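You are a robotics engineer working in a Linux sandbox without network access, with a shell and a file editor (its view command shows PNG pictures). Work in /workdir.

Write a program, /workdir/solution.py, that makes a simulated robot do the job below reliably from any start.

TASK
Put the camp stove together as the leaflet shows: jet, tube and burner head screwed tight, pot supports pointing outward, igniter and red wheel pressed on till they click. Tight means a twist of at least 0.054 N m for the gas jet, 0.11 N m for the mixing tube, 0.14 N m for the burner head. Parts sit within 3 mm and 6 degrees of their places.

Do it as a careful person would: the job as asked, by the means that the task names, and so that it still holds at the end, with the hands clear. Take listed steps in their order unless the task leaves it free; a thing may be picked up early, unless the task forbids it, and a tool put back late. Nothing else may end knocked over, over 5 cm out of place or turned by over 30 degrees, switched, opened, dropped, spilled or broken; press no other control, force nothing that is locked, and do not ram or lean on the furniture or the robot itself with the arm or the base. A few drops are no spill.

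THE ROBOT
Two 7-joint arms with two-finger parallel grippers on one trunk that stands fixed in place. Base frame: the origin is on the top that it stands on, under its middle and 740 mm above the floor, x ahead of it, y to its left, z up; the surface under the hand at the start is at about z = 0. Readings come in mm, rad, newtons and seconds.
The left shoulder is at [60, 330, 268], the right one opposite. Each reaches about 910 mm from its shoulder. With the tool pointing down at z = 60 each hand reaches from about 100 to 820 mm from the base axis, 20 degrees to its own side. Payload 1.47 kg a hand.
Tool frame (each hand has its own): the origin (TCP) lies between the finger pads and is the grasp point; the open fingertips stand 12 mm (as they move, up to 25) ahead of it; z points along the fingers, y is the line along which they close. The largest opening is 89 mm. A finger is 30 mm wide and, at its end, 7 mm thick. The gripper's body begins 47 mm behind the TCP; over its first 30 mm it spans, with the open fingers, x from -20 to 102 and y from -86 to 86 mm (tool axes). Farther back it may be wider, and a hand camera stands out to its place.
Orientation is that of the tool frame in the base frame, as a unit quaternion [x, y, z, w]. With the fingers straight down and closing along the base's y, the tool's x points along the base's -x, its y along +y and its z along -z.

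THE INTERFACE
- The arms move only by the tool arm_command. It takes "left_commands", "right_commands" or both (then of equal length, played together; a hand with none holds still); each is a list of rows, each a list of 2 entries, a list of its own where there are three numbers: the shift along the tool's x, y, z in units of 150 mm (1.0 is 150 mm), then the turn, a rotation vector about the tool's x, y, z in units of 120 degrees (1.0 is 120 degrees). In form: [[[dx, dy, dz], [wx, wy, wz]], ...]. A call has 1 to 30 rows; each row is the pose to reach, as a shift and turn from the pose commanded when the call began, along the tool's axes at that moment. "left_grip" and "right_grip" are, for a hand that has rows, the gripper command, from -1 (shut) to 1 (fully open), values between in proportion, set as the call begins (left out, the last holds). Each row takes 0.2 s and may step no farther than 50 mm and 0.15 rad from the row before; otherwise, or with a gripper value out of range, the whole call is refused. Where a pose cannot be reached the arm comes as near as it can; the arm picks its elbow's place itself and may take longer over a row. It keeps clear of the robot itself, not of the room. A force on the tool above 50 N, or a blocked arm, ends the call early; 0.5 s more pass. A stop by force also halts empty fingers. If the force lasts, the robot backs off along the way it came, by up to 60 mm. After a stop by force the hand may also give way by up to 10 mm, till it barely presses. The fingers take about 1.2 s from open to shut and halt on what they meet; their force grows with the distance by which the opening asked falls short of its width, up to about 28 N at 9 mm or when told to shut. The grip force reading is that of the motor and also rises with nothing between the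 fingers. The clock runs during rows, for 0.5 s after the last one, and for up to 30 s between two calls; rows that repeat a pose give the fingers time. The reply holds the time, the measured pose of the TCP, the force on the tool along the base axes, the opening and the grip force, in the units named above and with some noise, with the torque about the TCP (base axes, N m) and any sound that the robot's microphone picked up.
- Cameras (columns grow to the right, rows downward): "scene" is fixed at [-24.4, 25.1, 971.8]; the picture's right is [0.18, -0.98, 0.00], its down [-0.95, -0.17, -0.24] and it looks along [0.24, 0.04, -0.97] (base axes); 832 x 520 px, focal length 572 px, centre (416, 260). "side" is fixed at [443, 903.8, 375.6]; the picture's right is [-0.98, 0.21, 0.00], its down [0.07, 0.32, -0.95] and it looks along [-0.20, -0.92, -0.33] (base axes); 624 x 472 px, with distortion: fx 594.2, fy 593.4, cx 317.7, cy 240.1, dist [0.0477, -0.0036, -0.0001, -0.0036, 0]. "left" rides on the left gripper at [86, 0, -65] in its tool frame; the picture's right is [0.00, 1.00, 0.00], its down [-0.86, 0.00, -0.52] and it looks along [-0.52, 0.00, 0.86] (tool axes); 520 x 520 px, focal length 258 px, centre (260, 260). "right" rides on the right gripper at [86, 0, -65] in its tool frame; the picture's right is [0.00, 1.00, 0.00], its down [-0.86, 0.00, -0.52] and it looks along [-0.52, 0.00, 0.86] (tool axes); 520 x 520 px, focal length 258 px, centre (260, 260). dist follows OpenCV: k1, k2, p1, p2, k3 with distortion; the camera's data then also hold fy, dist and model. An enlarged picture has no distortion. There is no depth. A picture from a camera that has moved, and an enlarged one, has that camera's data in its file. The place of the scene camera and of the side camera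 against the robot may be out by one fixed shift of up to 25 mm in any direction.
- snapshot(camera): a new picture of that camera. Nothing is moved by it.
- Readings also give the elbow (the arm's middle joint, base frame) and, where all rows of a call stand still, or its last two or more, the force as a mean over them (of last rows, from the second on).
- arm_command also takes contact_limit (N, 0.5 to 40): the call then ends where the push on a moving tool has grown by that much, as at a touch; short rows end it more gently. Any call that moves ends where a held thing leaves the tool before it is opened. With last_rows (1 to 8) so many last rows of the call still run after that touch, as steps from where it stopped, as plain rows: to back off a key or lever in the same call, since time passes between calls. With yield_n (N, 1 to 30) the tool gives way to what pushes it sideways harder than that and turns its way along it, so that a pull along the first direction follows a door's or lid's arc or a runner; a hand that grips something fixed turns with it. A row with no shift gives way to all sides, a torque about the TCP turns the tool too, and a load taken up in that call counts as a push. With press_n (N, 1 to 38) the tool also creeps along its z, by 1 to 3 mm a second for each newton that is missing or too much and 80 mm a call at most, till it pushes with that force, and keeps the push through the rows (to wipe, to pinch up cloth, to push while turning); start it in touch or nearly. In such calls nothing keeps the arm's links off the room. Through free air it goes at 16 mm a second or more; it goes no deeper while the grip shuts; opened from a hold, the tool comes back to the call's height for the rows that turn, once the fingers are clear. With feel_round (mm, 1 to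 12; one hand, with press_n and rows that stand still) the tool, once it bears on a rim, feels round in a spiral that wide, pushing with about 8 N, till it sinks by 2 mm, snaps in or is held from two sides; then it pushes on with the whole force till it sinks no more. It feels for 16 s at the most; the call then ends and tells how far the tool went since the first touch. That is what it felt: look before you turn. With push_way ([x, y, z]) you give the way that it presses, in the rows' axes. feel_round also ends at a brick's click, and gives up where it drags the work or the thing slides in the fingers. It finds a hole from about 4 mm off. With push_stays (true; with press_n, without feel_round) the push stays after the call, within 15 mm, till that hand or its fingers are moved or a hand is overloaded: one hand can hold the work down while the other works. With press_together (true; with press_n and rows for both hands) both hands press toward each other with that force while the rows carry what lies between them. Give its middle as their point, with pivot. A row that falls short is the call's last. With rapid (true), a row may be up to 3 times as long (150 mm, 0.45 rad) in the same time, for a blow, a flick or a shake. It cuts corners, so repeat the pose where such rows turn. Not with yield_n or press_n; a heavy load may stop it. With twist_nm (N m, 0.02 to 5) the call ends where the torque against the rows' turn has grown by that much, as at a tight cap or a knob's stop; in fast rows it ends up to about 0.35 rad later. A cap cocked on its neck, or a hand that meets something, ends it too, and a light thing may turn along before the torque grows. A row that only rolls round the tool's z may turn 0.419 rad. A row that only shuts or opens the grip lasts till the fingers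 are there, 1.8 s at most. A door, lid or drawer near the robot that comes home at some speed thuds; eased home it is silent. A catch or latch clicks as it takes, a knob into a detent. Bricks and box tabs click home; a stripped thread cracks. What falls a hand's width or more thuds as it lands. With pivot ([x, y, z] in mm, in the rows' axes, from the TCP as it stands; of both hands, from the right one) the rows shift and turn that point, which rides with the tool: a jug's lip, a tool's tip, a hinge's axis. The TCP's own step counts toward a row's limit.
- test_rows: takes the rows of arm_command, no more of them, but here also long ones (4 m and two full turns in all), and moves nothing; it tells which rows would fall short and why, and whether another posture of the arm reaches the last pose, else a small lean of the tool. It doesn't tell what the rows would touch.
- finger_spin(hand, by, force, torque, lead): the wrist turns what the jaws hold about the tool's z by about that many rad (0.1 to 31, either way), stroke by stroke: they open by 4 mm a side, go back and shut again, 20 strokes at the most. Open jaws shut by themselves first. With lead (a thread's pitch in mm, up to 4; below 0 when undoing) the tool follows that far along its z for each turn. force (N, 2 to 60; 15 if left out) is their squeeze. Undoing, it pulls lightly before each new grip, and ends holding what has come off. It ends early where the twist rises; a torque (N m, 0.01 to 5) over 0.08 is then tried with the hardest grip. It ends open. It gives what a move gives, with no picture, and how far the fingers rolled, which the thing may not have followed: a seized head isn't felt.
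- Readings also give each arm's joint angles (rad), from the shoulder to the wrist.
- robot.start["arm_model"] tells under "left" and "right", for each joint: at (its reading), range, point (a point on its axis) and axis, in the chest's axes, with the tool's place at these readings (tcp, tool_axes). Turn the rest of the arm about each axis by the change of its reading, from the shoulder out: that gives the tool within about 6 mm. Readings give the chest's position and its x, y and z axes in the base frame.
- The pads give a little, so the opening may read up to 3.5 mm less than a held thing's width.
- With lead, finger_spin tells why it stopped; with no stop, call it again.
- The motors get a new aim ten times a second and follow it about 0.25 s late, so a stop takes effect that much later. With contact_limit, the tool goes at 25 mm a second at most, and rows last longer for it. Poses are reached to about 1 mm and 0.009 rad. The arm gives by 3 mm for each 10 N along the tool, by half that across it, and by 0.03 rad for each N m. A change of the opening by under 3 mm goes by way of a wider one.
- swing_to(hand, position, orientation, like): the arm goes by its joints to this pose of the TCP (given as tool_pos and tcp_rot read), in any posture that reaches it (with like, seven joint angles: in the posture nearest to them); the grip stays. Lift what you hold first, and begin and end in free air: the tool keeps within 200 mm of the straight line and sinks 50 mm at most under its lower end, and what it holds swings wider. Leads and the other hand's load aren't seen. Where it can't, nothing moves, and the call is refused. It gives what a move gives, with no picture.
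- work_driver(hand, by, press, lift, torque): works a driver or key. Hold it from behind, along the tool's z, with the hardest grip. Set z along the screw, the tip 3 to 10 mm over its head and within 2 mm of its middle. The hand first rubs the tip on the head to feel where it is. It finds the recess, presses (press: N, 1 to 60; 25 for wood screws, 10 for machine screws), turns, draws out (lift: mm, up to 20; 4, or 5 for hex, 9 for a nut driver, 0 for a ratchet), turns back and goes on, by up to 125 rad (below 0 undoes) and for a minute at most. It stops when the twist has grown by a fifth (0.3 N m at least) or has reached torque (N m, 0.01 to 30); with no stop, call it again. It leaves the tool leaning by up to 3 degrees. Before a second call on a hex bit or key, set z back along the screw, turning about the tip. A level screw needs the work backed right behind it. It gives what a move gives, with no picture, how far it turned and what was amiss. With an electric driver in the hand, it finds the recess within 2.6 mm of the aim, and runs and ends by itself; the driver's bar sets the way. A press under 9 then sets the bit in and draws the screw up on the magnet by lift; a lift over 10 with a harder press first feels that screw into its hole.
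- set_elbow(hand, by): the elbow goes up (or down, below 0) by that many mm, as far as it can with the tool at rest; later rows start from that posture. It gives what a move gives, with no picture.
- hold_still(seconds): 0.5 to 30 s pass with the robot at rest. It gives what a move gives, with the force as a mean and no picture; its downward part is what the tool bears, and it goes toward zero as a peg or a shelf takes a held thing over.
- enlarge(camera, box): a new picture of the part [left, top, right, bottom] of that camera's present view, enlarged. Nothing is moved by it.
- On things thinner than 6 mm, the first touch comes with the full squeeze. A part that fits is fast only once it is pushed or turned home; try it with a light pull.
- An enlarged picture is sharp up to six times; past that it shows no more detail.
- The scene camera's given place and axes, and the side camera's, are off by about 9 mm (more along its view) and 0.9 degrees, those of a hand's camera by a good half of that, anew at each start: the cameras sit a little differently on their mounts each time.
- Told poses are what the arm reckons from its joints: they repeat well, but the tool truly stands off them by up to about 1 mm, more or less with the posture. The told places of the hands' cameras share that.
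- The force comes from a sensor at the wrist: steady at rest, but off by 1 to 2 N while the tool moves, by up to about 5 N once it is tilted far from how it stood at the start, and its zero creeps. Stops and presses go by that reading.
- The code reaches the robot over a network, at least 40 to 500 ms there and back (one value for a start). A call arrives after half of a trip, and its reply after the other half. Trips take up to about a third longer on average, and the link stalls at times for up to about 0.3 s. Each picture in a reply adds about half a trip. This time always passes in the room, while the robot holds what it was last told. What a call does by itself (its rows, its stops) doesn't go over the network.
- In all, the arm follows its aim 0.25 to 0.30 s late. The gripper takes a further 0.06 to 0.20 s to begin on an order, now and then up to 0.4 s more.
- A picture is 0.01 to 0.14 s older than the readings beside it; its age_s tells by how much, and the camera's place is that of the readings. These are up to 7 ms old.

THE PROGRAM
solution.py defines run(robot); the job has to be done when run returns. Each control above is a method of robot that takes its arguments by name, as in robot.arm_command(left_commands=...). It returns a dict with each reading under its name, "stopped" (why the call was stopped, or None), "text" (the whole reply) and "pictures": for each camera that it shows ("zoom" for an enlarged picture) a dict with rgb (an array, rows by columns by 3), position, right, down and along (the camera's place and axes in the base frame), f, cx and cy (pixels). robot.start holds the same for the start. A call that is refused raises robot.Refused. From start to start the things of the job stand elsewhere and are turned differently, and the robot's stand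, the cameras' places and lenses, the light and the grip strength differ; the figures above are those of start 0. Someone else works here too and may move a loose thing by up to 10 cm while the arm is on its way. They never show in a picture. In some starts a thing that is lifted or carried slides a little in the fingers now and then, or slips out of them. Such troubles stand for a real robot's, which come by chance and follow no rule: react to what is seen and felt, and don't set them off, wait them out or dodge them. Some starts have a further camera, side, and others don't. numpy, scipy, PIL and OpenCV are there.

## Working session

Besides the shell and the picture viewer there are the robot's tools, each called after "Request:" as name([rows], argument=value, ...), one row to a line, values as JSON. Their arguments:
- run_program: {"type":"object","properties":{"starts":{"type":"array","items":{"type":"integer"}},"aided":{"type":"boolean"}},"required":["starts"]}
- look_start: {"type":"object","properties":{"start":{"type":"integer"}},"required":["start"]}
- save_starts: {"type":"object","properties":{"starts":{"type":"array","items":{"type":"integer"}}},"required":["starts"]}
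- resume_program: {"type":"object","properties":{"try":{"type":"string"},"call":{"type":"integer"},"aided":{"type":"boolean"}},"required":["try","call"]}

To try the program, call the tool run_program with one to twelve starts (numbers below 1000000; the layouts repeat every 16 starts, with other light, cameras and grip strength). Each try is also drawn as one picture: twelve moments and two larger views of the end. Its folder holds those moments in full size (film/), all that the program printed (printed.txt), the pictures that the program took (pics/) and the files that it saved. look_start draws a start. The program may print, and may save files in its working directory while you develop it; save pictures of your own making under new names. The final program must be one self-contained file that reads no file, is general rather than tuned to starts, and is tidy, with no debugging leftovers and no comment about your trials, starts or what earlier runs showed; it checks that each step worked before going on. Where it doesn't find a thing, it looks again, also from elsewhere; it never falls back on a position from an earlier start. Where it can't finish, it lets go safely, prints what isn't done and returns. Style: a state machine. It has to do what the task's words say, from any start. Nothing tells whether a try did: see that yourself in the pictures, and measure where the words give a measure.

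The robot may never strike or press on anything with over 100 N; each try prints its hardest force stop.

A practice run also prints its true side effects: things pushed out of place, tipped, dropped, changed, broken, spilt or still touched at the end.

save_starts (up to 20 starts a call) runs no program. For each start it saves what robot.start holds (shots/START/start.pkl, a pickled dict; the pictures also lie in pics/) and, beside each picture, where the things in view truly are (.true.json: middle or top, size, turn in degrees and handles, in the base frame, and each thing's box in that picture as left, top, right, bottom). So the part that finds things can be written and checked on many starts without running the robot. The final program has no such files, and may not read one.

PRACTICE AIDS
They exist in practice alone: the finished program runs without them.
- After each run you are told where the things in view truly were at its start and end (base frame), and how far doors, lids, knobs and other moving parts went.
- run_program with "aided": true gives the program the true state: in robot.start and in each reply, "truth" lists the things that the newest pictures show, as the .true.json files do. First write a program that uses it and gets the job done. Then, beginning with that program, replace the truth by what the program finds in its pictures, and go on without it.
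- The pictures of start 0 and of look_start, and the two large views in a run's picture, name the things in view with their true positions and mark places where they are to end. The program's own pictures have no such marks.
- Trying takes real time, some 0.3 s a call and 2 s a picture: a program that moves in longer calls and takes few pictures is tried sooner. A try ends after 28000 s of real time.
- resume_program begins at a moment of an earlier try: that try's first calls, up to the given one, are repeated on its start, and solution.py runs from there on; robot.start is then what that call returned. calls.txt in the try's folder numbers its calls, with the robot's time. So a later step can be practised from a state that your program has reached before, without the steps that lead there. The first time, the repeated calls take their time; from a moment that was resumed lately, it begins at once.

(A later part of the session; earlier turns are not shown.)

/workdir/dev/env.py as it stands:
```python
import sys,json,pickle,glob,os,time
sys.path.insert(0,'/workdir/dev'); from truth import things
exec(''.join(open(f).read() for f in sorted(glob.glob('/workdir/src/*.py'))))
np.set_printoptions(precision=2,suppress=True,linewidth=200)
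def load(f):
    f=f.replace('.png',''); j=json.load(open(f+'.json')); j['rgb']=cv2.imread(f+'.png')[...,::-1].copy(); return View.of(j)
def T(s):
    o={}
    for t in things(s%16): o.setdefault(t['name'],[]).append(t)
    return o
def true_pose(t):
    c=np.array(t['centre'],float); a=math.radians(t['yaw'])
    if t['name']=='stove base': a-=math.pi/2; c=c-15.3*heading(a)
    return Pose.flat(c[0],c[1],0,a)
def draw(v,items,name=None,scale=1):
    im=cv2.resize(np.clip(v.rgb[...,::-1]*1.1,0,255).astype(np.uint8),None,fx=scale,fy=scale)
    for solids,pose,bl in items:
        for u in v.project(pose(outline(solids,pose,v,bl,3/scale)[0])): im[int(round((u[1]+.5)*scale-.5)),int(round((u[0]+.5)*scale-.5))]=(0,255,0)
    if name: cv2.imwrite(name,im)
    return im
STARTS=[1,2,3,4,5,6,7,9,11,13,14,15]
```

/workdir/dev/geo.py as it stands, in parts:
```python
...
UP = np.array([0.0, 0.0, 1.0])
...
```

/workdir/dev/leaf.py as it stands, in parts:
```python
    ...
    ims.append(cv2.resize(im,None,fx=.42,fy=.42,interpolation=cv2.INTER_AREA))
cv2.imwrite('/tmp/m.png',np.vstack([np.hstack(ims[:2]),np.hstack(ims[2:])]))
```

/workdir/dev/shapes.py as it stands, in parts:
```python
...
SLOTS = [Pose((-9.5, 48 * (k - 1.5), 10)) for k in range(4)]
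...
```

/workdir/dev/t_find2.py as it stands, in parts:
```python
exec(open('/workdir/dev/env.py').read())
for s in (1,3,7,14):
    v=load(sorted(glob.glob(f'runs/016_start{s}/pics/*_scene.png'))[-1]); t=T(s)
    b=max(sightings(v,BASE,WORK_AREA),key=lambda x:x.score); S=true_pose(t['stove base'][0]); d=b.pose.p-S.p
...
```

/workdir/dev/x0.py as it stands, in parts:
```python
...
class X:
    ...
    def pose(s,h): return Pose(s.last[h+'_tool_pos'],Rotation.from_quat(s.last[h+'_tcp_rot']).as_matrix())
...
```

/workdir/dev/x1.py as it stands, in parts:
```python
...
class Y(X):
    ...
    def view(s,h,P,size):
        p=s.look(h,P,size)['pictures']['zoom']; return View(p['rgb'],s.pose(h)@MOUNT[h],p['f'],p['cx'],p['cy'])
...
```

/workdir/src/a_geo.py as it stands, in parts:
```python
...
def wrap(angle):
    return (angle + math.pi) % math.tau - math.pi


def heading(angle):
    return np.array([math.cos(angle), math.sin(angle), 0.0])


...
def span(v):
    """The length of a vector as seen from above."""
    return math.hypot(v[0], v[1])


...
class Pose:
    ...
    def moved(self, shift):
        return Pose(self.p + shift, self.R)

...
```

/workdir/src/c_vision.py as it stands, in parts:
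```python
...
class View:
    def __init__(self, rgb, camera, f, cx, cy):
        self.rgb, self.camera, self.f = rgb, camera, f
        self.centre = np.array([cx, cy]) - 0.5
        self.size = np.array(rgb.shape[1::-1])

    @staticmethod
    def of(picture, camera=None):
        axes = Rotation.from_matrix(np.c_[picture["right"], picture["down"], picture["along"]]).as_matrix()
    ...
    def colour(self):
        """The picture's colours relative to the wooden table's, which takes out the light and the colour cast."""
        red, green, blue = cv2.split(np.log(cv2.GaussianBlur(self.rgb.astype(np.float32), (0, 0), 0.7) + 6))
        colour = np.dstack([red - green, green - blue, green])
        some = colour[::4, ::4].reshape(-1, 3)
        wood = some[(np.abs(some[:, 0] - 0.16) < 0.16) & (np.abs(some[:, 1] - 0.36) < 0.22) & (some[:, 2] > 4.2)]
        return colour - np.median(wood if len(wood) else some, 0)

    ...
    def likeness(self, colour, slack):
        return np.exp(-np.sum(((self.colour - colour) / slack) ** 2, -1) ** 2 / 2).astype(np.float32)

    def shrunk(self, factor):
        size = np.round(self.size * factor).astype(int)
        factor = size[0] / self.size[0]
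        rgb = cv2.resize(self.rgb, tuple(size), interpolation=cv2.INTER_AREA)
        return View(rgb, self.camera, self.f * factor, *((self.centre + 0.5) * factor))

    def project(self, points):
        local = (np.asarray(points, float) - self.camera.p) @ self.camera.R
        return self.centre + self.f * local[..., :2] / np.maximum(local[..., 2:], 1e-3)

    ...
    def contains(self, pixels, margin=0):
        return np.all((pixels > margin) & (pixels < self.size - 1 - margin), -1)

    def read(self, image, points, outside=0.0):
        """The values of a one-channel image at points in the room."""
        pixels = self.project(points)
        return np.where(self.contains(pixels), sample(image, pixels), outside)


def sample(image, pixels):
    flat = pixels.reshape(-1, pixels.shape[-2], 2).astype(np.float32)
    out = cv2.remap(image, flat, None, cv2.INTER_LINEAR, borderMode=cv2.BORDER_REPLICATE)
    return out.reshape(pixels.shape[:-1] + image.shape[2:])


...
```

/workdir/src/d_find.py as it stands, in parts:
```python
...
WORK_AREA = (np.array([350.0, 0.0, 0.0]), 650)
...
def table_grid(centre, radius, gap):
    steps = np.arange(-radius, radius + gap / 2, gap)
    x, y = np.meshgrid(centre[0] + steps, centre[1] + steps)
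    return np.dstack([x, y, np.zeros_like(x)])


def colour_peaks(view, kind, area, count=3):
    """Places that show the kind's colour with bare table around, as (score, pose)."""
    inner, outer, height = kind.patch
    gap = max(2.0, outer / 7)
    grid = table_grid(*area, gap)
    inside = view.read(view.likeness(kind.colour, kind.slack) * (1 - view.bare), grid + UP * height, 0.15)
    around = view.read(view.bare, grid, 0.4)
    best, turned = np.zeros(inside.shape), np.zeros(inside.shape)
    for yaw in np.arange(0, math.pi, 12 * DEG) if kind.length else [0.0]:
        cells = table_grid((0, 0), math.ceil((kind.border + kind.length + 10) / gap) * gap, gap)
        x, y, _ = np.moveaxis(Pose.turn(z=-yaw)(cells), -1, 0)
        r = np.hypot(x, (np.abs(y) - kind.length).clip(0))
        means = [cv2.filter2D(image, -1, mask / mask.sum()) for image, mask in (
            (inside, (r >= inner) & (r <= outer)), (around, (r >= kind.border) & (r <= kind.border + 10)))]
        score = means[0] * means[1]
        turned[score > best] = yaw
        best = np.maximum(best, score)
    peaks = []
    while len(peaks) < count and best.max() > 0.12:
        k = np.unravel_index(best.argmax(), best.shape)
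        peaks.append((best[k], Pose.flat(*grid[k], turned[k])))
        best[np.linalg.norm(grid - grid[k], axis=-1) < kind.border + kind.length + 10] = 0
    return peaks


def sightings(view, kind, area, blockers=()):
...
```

```bash
cd /workdir; python - <<'E'
import re
p='src/d_find.py'; s=open(p).read()
s=s.replace('''    grid = table_grid(*area, gap)
    inside = view.read(view.likeness(kind.colour, kind.slack) * (1 - view.bare), grid + UP * height, 0.15)
    around = view.read(view.bare, grid, 0.4)
''','''    grid = table_grid(*area, gap)
    match = view.likeness(kind.colour, kind.slack) * (1 - view.bare)
    inside = view.read(np.where(view.explained, 0, match), grid + UP * height, 0.1)
    around = view.read(np.where(view.explained, np.maximum(view.bare, 0.7), view.bare), grid + UP * height, 0.6)
''').replace("score = means[0] * means[1]\n","score = means[0] * means[1] ** 3\n").replace("best.max() > 0.12","best.max() > 0.08")
open(p,'w').write(s)
p='src/c_vision.py'; s=open(p).read()
s=s.replace('''        self.size = np.array(rgb.shape[1::-1])

''','''        self.size = np.array(rgb.shape[1::-1])
        self.explained = np.zeros(rgb.shape[:2], np.uint8)

''',1).replace('''    def shrunk(self''','''    def explain(self, points):
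        """Marks the part of the picture that a known thing takes up."""
        points = points[(points - self.camera.p) @ self.camera.axis > 10]
        if len(points):
            hull = cv2.convexHull(self.project(points).clip(-1e4, 1e4).astype(np.int32))
            cv2.fillConvexPoly(self.explained, hull, 1)
            cv2.polylines(self.explained, [hull], True, 1, 3)

    def shrunk(self''')
open(p,'w').write(s)
E
cat > dev/t_find.py <<'E'
exec(open('/workdir/dev/env.py').read())
def test(f,s,hand):
    t0=time.time(); v=load(f); t=T(s); d=np.zeros(3); line=f'{s:2} {os.path.basename(f)[:5]}'
    for k in (BASE,LEAFLET,REST,PEG_BLOCK,HEAD,GUARD,WHEEL,COLLAR,TUBE,IGNITER,JET):
        P=true_pose(t[k.name][0])
        if k is LEAFLET:
            if not hand: v.explain(P.moved(d)(k.cloud))
            else: v.explain(P(k.cloud))
            continue
        f=sightings(v,k,WORK_AREA); tol=45 if k is BASE else 25
        good=[x for x in f if span(x.pose.p-P.p-d)<tol]; bad=[x.score for x in f if span(x.pose.p-P.p-d)>=tol]
        g=max(good,key=lambda x:x.score,default=None)
        if g:
            v.explain(g.pose(k.cloud))
            if k is BASE: d=g.pose.p-P.p
            if k is REST:
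                for sl in SLOTS: v.explain((g.pose@sl)(SUPPORT.cloud))
        vis=v.contains(v.project(P.p+d))
        line+=f' {k.name[-4:]} '+(f'{g.score*100:2.0f}' if g else ' 0' if vis else ' -')+f'/{max(bad,default=0)*100:2.0f}'
        if k is REST and g: line+='!' if abs(wrap(g.pose.yaw-P.yaw))>1 else ' '
    print(line,'%.1fs'%(time.time()-t0))
for s in STARTS: test(sorted(glob.glob(f'runs/016_start{s}/pics/*_scene.png'))[-1],s,False)
for s in (1,5,9):
    for f in sorted(glob.glob(f'runs/016_start{s}/pics/0[1-3]*t.png')): test(f,s,True)
E
export OMP_NUM_THREADS=1 OPENBLAS_NUM_THREADS=1; time python dev/t_find.py
```

```text
 1 003_s base 59/ 0 rest 54/ 0! lock 79/ 0 head 89/ 0 uard 86/ 0 heel 79/ 0 llar 59/ 0 tube 54/24 iter 66/66  jet 46/ 0 2.7s
 2 003_s base 61/ 0 rest 68/ 0! lock 90/ 0 head 73/ 0 uard 89/ 0 heel 77/ 0 llar 70/ 0 tube 62/27 iter 73/ 0  jet 48/ 0 2.5s
 3 003_s base 61/ 0 rest 57/23! lock 80/ 0 head 81/ 0 uard 90/ 0 heel 74/ 0 llar 70/ 0 tube 54/24 iter 73/ 0  jet 67/ 0 2.5s
 4 003_s base 63/ 0 rest 50/22! lock 77/ 0 head 91/ 0 uard 92/ 0 heel 70/ 0 llar 71/ 0 tube 55/25 iter 75/ 0  jet 56/ 0 2.4s
 5 003_s base 64/ 0 rest 53/ 0! lock 94/ 0 head 88/ 0 uard 87/ 0 heel 76/ 0 llar 72/ 0 tube 51/24 iter 74/ 0  jet 57/ 0 2.2s
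 6 004_s base 54/ 0 rest 60/ 0! lock 84/ 0 head 98/ 0 uard 83/ 0 heel 76/ 0 llar 70/ 0 tube 66/27 iter 67/ 0  jet 57/ 0 2.1s
 7 004_s base 47/ 0 rest 54/ 0! lock 75/ 0 head 93/ 0 uard 82/ 0 heel 71/ 0 llar 63/ 0 tube 51/ 0 iter 52/ 0  jet 55/ 0 2.1s
 9 003_s base 52/ 0 rest 42/23! lock 84/ 0 head 89/ 0 uard 89/ 0 heel 77/ 0 llar 73/ 0 tube 62/26 iter 72/ 0  jet 56/ 0 2.4s
11 003_s base 57/ 0 rest 56/ 0! lock 81/ 0 head 78/ 0 uard 86/ 0 heel 68/ 0 llar 70/ 0 tube 53/30 iter 67/26  jet 65/ 0 2.5s
13 004_s base 74/ 0 rest 54/31! lock 83/ 0 head 94/ 0 uard 82/ 0 heel 74/ 0 llar 58/ 0 tube 63/ 0 iter 69/ 0  jet 45/ 0 2.2s
14 003_s base 44/ 0 rest 64/28! lock 70/ 0 head 93/ 0 uard 89/ 0 heel 63/ 0 llar 70/ 0 tube 59/30 iter 73/ 0  jet 49/ 0 2.5s
15 003_s base 63/ 0 rest 53/ 0! lock 79/ 0 head 93/ 0 uard 80/ 0 heel 80/ 0 llar 73/ 0 tube 60/31 iter 73/67  jet 56/ 0 2.4s
 1 012_l base 31/ 0 rest  -/17 lock 75/ 0 head 81/ 0 uard 76/ 0 heel 51/ 0 llar 46/ 0 tube 49/44 iter 49/ 0  jet 34/ 0 2.7s
 1 017_l base 24/ 0 rest  -/ 0 lock  0/27 head 64/ 0 uard 82/ 0 heel 48/ 0 llar 44/ 0 tube 62/24 iter 55/ 0  jet  -/ 0 2.1s
 1 024_r base 32/ 0 rest 55/ 0! lock 71/ 0 head 20/10 uard  -/21 heel 62/ 0 llar  -/ 0 tube  -/28 iter 53/ 0  jet 61/ 0 2.5s
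 1 030_r base 49/ 0 rest 35/ 0! lock 58/ 0 head  -/ 0 uard  -/26 heel 43/ 0 llar  -/ 0 tube  -/27 iter 52/ 0  jet 36/ 0 2.5s
 5 012_l base 35/ 0 rest 36/15! lock 91/ 0 head 89/ 0 uard 69/ 0 heel 72/ 0 llar 53/ 0 tube 60/37 iter 65/ 0  jet 67/ 0 2.5s
 5 017_l base 46/ 0 rest  -/25 lock 78/ 0 head 75/ 0 uard 82/ 0 heel 59/ 0 llar 66/ 0 tube 70/30 iter 62/ 0  jet 39/ 0 2.5s
 5 024_r base 17/ 0 rest 38/19! lock 73/ 0 head 20/22 uard  -/18 heel 63/ 0 llar  -/ 0 tube  -/32 iter  -/14  jet 59/ 0 2.7s
 5 030_r base 17/ 0 rest 40/ 0! lock 65/ 0 head  -/23 uard  -/20 heel 19/ 0 llar  -/ 0 tube  -/18 iter  -/18  jet 21/23 2.4s
 9 011_l base 44/ 0 rest 41/18! lock 66/ 0 head 75/ 0 uard 62/ 0 heel 76/ 0 llar 56/ 0 tube  0/38 iter 66/ 0  jet 62/ 0 2.4s
 9 017_l base 44/ 0 rest 40/17! lock 77/ 0 head 63/ 0 uard 72/ 0 heel 68/ 0 llar 70/ 0 tube 63/24 iter 29/16  jet 65/ 0 2.4s
 9 024_r base 36/ 0 rest 55/ 0! lock 70/ 0 head 87/ 0 uard  -/18 heel  -/ 0 llar  -/ 0 tube  -/20 iter 72/ 0  jet  -/ 0 2.2s
 9 030_r base 36/ 0 rest 37/ 0! lock 65/ 0 head 50/ 0 uard  -/23 heel  -/ 0 llar  -/ 0 tube  -/29 iter 42/16  jet  -/ 0 2.1s
real	0m57.998s
user	0m54.773s
sys	0m2.068s
```

```bash
cd /workdir; cat > dev/t_find3.py <<'E'
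exec(open('/workdir/dev/env.py').read())
ims=[]
for s in (1,5,9):
    for f in sorted(glob.glob(f'runs/016_start{s}/pics/0[1-3]*t.png')):
        v=load(f); t=T(s); S=true_pose(t['stove base'][0])
        pts=S(np.array([heading(a)*r+UP*12 for r in(30,45,65) for a in np.arange(0,6.2,.3)])); u=v.project(pts); u=u[v.contains(u)]
        c=sample(v.colour.astype(np.float32),u[None])[0]; print(s,f[-13:],np.median(c,0), np.percentile(c,20,axis=0),np.percentile(c,80,axis=0))
        for k in (BASE,LEAFLET,REST,PEG_BLOCK,HEAD,GUARD,WHEEL,COLLAR): v.explain(true_pose(t[k.name][0])(k.cloud))
        for x in sightings(v,TUBE,WORK_AREA):
            if x.score>.24:
                im=cv2.resize(cv2.getRectSubPix(v.rgb[...,::-1].copy(),(64,64),tuple(map(float,v.project(x.pose((0,0,40)))))),None,fx=2,fy=2)
                cv2.putText(im,'%d %.2f'%(s,x.score),(3,14),0,.5,(0,255,255)); ims.append(im)
while len(ims)%10: ims.append(ims[0]*0)
cv2.imwrite('/tmp/m.png',np.vstack([np.hstack(ims[i:i+10]) for i in range(0,len(ims),10)]))
E
export OMP_NUM_THREADS=1 OPENBLAS_NUM_THREADS=1; python dev/t_find3.py
```

```text
1 /012_left.png [ 0.28 -0.05 -0.12] [ 0.21 -0.11 -0.2 ] [0.36 0.01 0.02]
1 /017_left.png [ 0.59  0.45 -0.6 ] [ 0.24  0.01 -0.91] [ 0.64  0.56 -0.51]
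1 024_right.png [ 0.32 -0.04 -0.15] [ 0.21 -0.1  -0.27] [0.36 0.01 0.02]
1 030_right.png [ 0.47  0.14 -0.38] [ 0.3   0.01 -0.53] [ 0.55  0.29 -0.28]
5 /012_left.png [ 0.36  0.02 -0.32] [ 0.2  -0.1  -0.62] [ 0.45  0.13 -0.09]
5 /017_left.png [ 0.6   0.44 -0.68] [ 0.43  0.36 -0.77] [ 0.62  0.53 -0.58]
5 024_right.png [ 0.29 -0.06 -0.08] [ 0.22 -0.12 -0.23] [ 0.38  0.02 -0.  ]
5 030_right.png [ 0.41  0.06 -0.31] [ 0.38  0.02 -0.77] [ 0.59  0.34 -0.25]
9 /011_left.png [ 0.36 -0.   -0.32] [ 0.27 -0.08 -0.43] [ 0.45  0.09 -0.16]
9 /017_left.png [ 0.62  0.44 -0.65] [ 0.47  0.29 -0.76] [ 0.64  0.51 -0.53]
9 024_right.png [ 0.31 -0.05 -0.14] [ 0.23 -0.09 -0.36] [ 0.37 -0.   -0.04]
9 030_right.png [ 0.51  0.22 -0.42] [ 0.2   0.03 -0.62] [ 0.55  0.36 -0.21]
```

View /tmp/m.png

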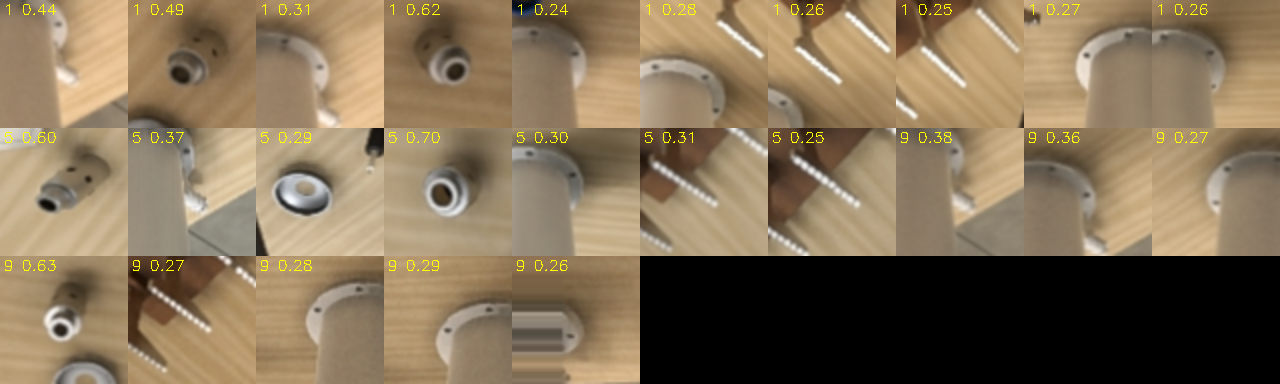

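```bash
cd /workdir; cat runs/0*/printed.txt | grep -oE "\['[^]]*'\]|\[\"[^]]*\"\]" | sed -E 's/[0-9]+(\.[0-9]+)?/N/g; s/left|right/H/g' | sort | uniq -c | sort -rn | cut -c1-420 | head -30; grep -h "heard" runs/016_start2/printed.txt | cut -c1-500 | head; python - <<'E'
import pickle,glob
for f in glob.glob('/workdir/runs/*/log.pkl')[:1]:
    L=pickle.load(open(f,'rb')); print(f,L[0]['keys'])
E
head -20 runs/016_start2/calls.txt | cut -c1-200
```

```text
     36 ['stopped in row N (H hand): the torque grew by the amount asked; the commanded pose is now the measured one']
     16 ['X', 'X', 'X', 'X', 'X']
     13 ['fingers rolled: N', 'strokes: N']
      5 ['stopped in row N (H hand): the force on the tool changed by as much as was asked; the commanded pose now li']
      4 ['stopped in row N (H hand): the force on the tool changed by as much as was asked; the commanded pose now l']
      3 ["run"]
      3 ["refused"]
      2 ['stopped in row N (H hand): the force on the tool changed by as much as was asked; the commanded pose now ']
      2 ['heard: snap']
      2 ["stopped in row N (H hand): the force on the tool changed by as much as was asked; the commanded pose now lies on the row's line, as far along as the tool got"]
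      1 ['stopped', 'text', 'clock', 'H_tool_pos', 'H_tcp_rot', 'H_contact_force', 'H_wrist_torque', 'H_gripper_width', 'H_gripper_force', 'H_joint angles', 'H_elbow', 'H_tool_pos', 'H_tcp_rot', 'H_contact_force', 'H_wrist_torque', 'H_gripper_width', 'H_gripper_force', 'H_joint angles', 'H_elbow', "H joints allow a turn about the tool's z of", 'chest position', 'chest axes', 'truth', 'pictures']
      1 ['stopped', 'text', 'N times; it has an f, cx and cy of its own', 'truth', 'pictures']
      1 ['centre']
      1 ['X', 'ok', 'X', 'X', 'ok']
      1 ['X', 'ok', 'X', 'X', 'X']
press 14 t 50.6 [159.2 161.3  59. ] yaw 82.8 w 17.7 [-0.18, 0.02, -0.02] [-2.1, -8.8, 16.5] [([160.0, 162.0, 46.0], 95.0)] ['heard: snap']
press 14 t 92.6 [143.9  25.5  49.5] yaw 82.9 w 29.6 [-0.17, 0.05, 0.04] [-3.0, -9.3, 14.4] [([144.0, 25.0, 31.0], 164.0)] ['heard: snap']
/workdir/runs/004_start0/log.pkl ['stopped', 'text', '2.41 times; it has an f, cx and cy of its own', 'truth', 'pictures']
1 2.6 s swing_to
2 4.7 s swing_to
3 4.8 s snapshot
4 5.0 s enlarge
5 5.2 s enlarge
6 5.4 s enlarge
7 5.7 s enlarge
8 8.2 s swing_to
9 9.3 s arm_command
10 10.3 s arm_command
11 10.5 s enlarge
12 13.5 s arm_command
13 14.6 s arm_command
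14 14.7 s enlarge
15 17.7 s arm_command
16 18.8 s arm_command
17 18.9 s enlarge
18 21.3 s arm_command
19 24.3 s swing_to
20 25.9 s arm_command
```

```bash
cd /workdir; cut -c1-230 runs/016_start15/printed.txt | tail -32; cut -c1-250 runs/016_start7/printed.txt | grep -E "held|lift|inhand|found"; cut -c1-250 runs/016_start2/printed.txt | grep -E "held|lift|inhand|found|above|press"
```

```text
rest [ 287.99 -234.32    0.  ] -86.05911108688927 0.8562616109848022
support [-0.33  0.25  0.01] [-0.1  1.9 -0.1] 0.8838383555412292
settle 0 [-0.25 -0.05  0.23]
held t 29.8 [ 216.2 -237.6  107.5] yaw 93.8 w 2.7 [-0.03, -0.17, -0.01] [-0.9, 0.1, 0.4]  []
lifted t 32.3 [ 216.5 -237.8  137.6] yaw 93.8 w 2.7 [-0.05, -0.05, -0.01] [-0.4, 0.3, 0.0]  []
pot support inhand d [-4.21 -0.16  1.93] [-0.05  0.96 -0.45] q 0.8789662718772888 H [ 9.19  0.21 95.78]
pot support inhand d [ 4.96 -0.01 -2.35] [ 0.12 -1.23 -0.47] q 0.9173896908760071 H [ 4.28  0.17 98.21]
base [302.38  55.65  -0.17] [  -0.21   -0.25 -179.59] 0.8372817635536194
settle 1 [-0.32 -0.56 23.26]
touch t 44.9 [261.1  13.1 109.7] yaw 46.4 w 2.7 [-0.16, -0.05, -0.01] [-2.4, -1.3, 0.6] [([287.0, 56.0, 17.0], -89.0), ([258.0, 10.0, 58.0], -134.0), ([265.0, -237.0, 56.0], -86.0), ([313.0, -234.0, 56.0], -86.0), ([361.0, -230.0,
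   above seat [ 0.28 -0.26 -0.54]
press t 46.4 [261.1  14.  109.5] yaw 46.4 w 2.7 [-0.32, 0.06, -0.01] [-3.6, -3.7, 9.0] [([258.0, 11.0, 58.0], -134.0), ([265.0, -237.0, 56.0], -86.0), ([313.0, -234.0, 56.0], -86.0), ([361.0, -230.0, 56.0], -86.0)] []
   above seat [ 0.28  0.64 -0.74]
pot support inhand d [-0.64  0.47  0.48] [ 0.5   0.05 -0.9 ] q 0.6882860064506531 H [ 4.91  0.65 97.74]
left t 50.6 [260.8  13.6 155.8] yaw 46.5 w 10.9 [-0.02, -0.06, -0.01] [-0.4, 0.1, -0.2] [([287.0, 56.0, 17.0], -89.0), ([256.0, 9.0, 58.0], -134.0), ([265.0, -237.0, 56.0], -86.0), ([313.0, -234.0, 56.0], -86.0), ([361.0, -230.0, 
seated [-1.34  0.24 -1.19] [-0.07  0.95  0.81] 0.8333333134651184
rest [ 288.36 -234.1     0.  ] -86.21431853810867 0.8925610780715942
support [-0.32 -0.05  0.08] [-0.09  1.93 -0.12] 0.8946548104286194
settle 0 [ 0.11 -0.22 -0.34]
held t 60.0 [ 312.3 -231.3  107. ] yaw 93.6 w 3.1 [0.04, -0.03, -0.01] [-0.3, -0.3, 0.1]  []
lifted t 62.8 [ 312.4 -230.6  137.3] yaw 93.6 w 3.1 [-0.05, -0.11, -0.01] [-0.8, 0.3, -0.2]  []
pot support inhand d [-0.5  -0.02  0.45] [-0.24 -0.1   0.28] q 0.899134635925293 H [ 5.81  0.   96.7 ]
pot support inhand d [ 1.47 -0.01 -0.72] [ 0.22 -0.37 -0.91] q 0.8812767267227173 H [ 4.34  0.   97.42]
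base [302.32  55.99  -0.17] [  -0.22   -0.19 -179.53] 0.7675176858901978
settle 0 [ 0.08  0.14 23.21]
touch t 72.5 [345.9  13.8 109.2] yaw 136.2 w 3.1 [-0.06, -0.09, -0.01] [-0.6, 0.4, 0.1] [([287.0, 56.0, 17.0], -89.0), ([256.0, 9.0, 58.0], -134.0), ([265.0, -237.0, 56.0], -86.0), ([349.0, 11.0, 58.0], -44.0), ([361.0, -231.0, 56
   above seat [ 0.38 -0.26  0.01]
press t 74.2 [346.4  14.8 109.2] yaw 136.2 w 3.1 [-0.18, -0.04, 0.0] [-1.6, -1.2, 9.1] [([256.0, 9.0, 58.0], -134.0), ([265.0, -237.0, 56.0], -86.0), ([349.0, 12.0, 58.0], -44.0), ([361.0, -231.0, 56.0], -86.0)] []
   above seat [0.88 0.74 0.01]
pot support inhand d [-0.79 -0.76  0.26] [-0.67  0.33  0.73] q 0.8076940774917603 H [ 5.13 -0.75 97.16]
left t 78.4 [345.   13.7 154.7] yaw 136.2 w 10.9 [-0.01, -0.07, 0.0] [-0.5, 0.0, 0.1] [([287.0, 56.0, 17.0], -89.0), ([256.0, 9.0, 58.0], -134.0), ([265.0, -237.0, 56.0], -86.0), ([351.0, 10.0, 58.0], -44.0), ([361.0, -231.0, 56.0
seated [ 0.39 -0.1  -2.27] [0.08 1.04 0.18] 0.7608311772346497
mixing tube found [262.11 264.37   0.  ] 0.0 0.8914991617202759
held l t 36.6 [262.6 264.3  44.4] yaw -18 err [-0.03 -0.04 -0.42] [-0.13 -0.09 -0.21] F [-0.4, -0.5, 0.3] T [0.03, -0.07, 0.0] w 28.4 23.4 q  []
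lift l t 37.7 [262.8 264.5  74.9] yaw -18 err [0.17 0.16 0.08] [-0.13 -0.09 -0.21] F [-0.2, -0.3, 0.4] T [0.03, 0.03, 0.0] w 19.6 7.1 q  []
mixing tube inhand d [ 4.77 -0.05  1.21] [-0.35 -0.89 -0.  ] q 0.21917110681533813 H [ 4.36  0.05 43.19]
air collar found [471.32 200.72   0.  ] 0.0 0.0680246576666832
held l t 126.2 [471.6 200.   28.9] yaw -118 err [ 0.24 -0.25 -0.19] [ 0.26  0.02 -0.16] F [0.2, 0.0, 0.3] T [0.0, 0.02, 0.0] w 0.0 13.3 q  []
lift l t 127.1 [470.5 200.2  58.4] yaw -118 err [-0.86 -0.05 -0.69] [ 0.26  0.02 -0.16] F [0.0, -0.2, 0.0] T [0.03, 0.0, 0.0] w 0.0 13.3 q  []
air collar inhand d [-1.39 -0.17  2.88] [ 0.01 -1.29 -0.  ] q 0.09599808603525162 H [-1.91  0.17 26.01]
wind guard found [259.01 412.58   0.  ] 0.0 0.9480172395706177
held l t 154.6 [258.7 412.3  24.2] yaw 22 err [-0.31 -0.28  0.27] [ 0.02 -0.11  0.15] F [0.5, 0.1, 0.6] T [-0.02, 0.07, 0.0] w 57.6 22.7 q  []
lift l t 155.5 [259.1 412.5  54.2] yaw 22 err [ 0.09 -0.08  0.27] [0.   0.   0.15] F [0.8, -0.3, 0.2] T [0.04, 0.1, -0.01] w 57.6 22.4 q  []
wind guard inhand d [0.21 0.14 0.29] [ 0.08 -0.03 -0.  ] q 0.8998086452484131 H [ 0.65 -0.14 23.91]
burner head found [73.15 71.59  0.  ] 0.0 0.415763795375824
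held l t 185.9 [73.  71.6 38.5] yaw -87 err [-0.16 -0.07  0.01] [ 0.08  0.08 -0.04] F [0.3, -0.2, 0.8] T [0.04, 0.05, 0.0] w 39.2 23.0 q  []
lift l t 186.8 [73.1 71.8 68.9] yaw -87 err [-0.06  0.13  0.41] [ 0.08  0.08 -0.04] F [0.0, -0.5, 0.1] T [0.07, 0.0, -0.01] w 39.2 23.0 q  []
burner head inhand d [0.26 0.05 0.29] [-0.13  0.    0.  ] q 0.820726752281189 H [ 0.22 -0.05 38.21]
igniter found [ 298.86 -262.74    0.  ] 0.0 0.8109586834907532
held r t 34.1 [ 298.6 -262.9   44.4] yaw 16 err [-0.26 -0.16  0.3 ] [ 0.24 -0.08 -0.08] F [0.0, 0.5, 0.0] T [-0.08, 0.01, 0.0] w 17.7 28.0 q  []
lift r t 35.0 [ 298.2 -262.9   73.3] yaw 16 err [-0.66 -0.16 -0.8 ] [ 0.24 -0.08 -0.08] F [-0.1, -0.3, -0.7] T [0.03, -0.01, -0.01] w 17.7 27.5 q  []
igniter inhand d [-0.67  0.01  0.16] [-0.15  0.6   0.  ] q 0.794097363948822 H [-0.31 -0.01 44.24]
   above seat [-0.28  0.27 12.88]
press 4 t 45.6 [158.8 161.6  71.7] yaw 82.9 w 17.7 [-0.18, -0.02, 0.0] [-0.6, -2.1, 4.2] [([160.0, 162.0, 58.0], 94.0)] []
   above seat [-0.18  0.27 12.68]
press 7 t 47.3 [158.9 161.7  71. ] yaw 82.9 w 17.7 [-0.2, -0.04, 0.0] [-1.2, -3.8, 7.8] [([160.0, 162.0, 58.0], 94.0)] []
   above seat [-0.08  0.37 11.98]
press 10 t 48.9 [158.9 160.7  65.2] yaw 82.9 w 17.7 [-0.03, 0.0, 0.0] [0.0, 0.2, -0.2] [([160.0, 162.0, 52.0], 95.0)] []
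   above seat [-0.08 -0.63  6.18]
press 14 t 50.6 [159.2 161.3  59. ] yaw 82.8 w 17.7 [-0.18, 0.02, -0.02] [-2.1, -8.8, 16.5] [([160.0, 162.0, 46.0], 95.0)] ['heard: snap']
   above seat [ 0.22 -0.03 -0.02]
press 18 t 52.3 [159.2 161.4  59. ] yaw 82.8 w 17.7 [-0.23, 0.06, -0.03] [-2.1, -10.2, 18.9] [([160.0, 162.0, 46.0], 95.0)] []
   above seat [ 0.22  0.07 -0.02]
press 24 t 54.0 [159.3 162.4  58.3] yaw 82.8 w 17.7 [-0.25, 0.06, -0.03] [-2.0, -10.7, 23.5] [([160.0, 163.0, 46.0], 95.0)] []
   above seat [ 0.32  1.07 -0.72]
press 30 t 55.7 [159.5 164.2  57.1] yaw 82.8 w 17.7 [-0.23, 0.06, -0.04] [-2.9, -10.4, 28.4] [([161.0, 165.0, 46.0], 96.0)] []
   above seat [ 0.52  2.87 -1.92]
igniter inhand d [-1.54 -0.04  0.95] [-0.01  1.6  -0.  ] q 0.7982214093208313 H [-1.84  0.02 43.28]
valve wheel found [326.23  74.35   0.  ] 0.0 0.6211169958114624
held r t 75.1 [326.8  74.3  27.8] yaw 57 err [ 0.57 -0.05  0.01] [ 0.    0.   -0.02] F [0.2, 0.4, 0.4] T [-0.07, 0.03, 0.0] w 29.6 27.6 q  []
lift r t 76.0 [326.3  74.3  57.3] yaw 57 err [ 0.07 -0.05 -0.49] [ 0.    0.   -0.02] F [0.1, 0.2, -0.3] T [-0.04, 0.02, 0.0] w 29.6 28.2 q  []
valve wheel inhand d [-0.75  0.08 -0.39] [0.02 0.23 0.  ] q 0.5860794186592102 H [-1.01 -0.08 28.19]
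   above seat [ 0.21  0.7  10.69]
press 4 t 87.5 [143.9  26.   59.5] yaw 82.8 w 29.6 [-0.08, -0.02, 0.0] [-0.4, -1.5, 3.1] [([144.0, 26.0, 41.0], 165.0)] []
   above seat [ 0.21  0.5  10.29]
press 7 t 89.2 [143.8  25.8  59.2] yaw 82.8 w 29.6 [-0.17, 0.0, 0.01] [-0.6, -2.2, 5.4] [([144.0, 25.0, 40.0], 165.0)] []
   above seat [0.11 0.3  9.99]
press 10 t 90.9 [143.9  25.3  53. ] yaw 82.8 w 29.6 [-0.08, 0.0, 0.01] [-0.7, -1.4, 0.3] [([144.0, 25.0, 34.0], 165.0)] []
   above seat [ 0.21 -0.2   3.79]
press 14 t 92.6 [143.9  25.5  49.5] yaw 82.9 w 29.6 [-0.17, 0.05, 0.04] [-3.0, -9.3, 14.4] [([144.0, 25.0, 31.0], 164.0)] ['heard: snap']
   above seat [ 0.21 -0.    0.29]
press 18 t 94.3 [143.9  25.8  49.1] yaw 82.9 w 29.6 [-0.25, 0.08, 0.05] [-3.0, -10.5, 17.9] [([144.0, 25.0, 31.0], 164.0)] []
   above seat [ 0.21  0.3  -0.11]
press 24 t 96.0 [144.1  27.2  46.4] yaw 82.9 w 29.3 [-0.2, 0.05, 0.05] [-2.4, -9.6, 22.3] [([144.0, 25.0, 31.0], 161.0)] []
   above seat [ 0.41  1.7  -2.81]
press 30 t 97.6 [144.2  28.7  42.2] yaw 83.0 w 29.3 [-0.19, 0.06, 0.04] [-4.2, -8.8, 25.3] [([144.0, 25.0, 31.0], 160.0)] []
   above seat [ 0.51  3.2  -7.01]
valve wheel inhand d [-3.71 -0.1  -5.9 ] [-0.16  2.45  0.  ] q 0.2957247197628021 H [-4.75  0.02 34.08]
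```

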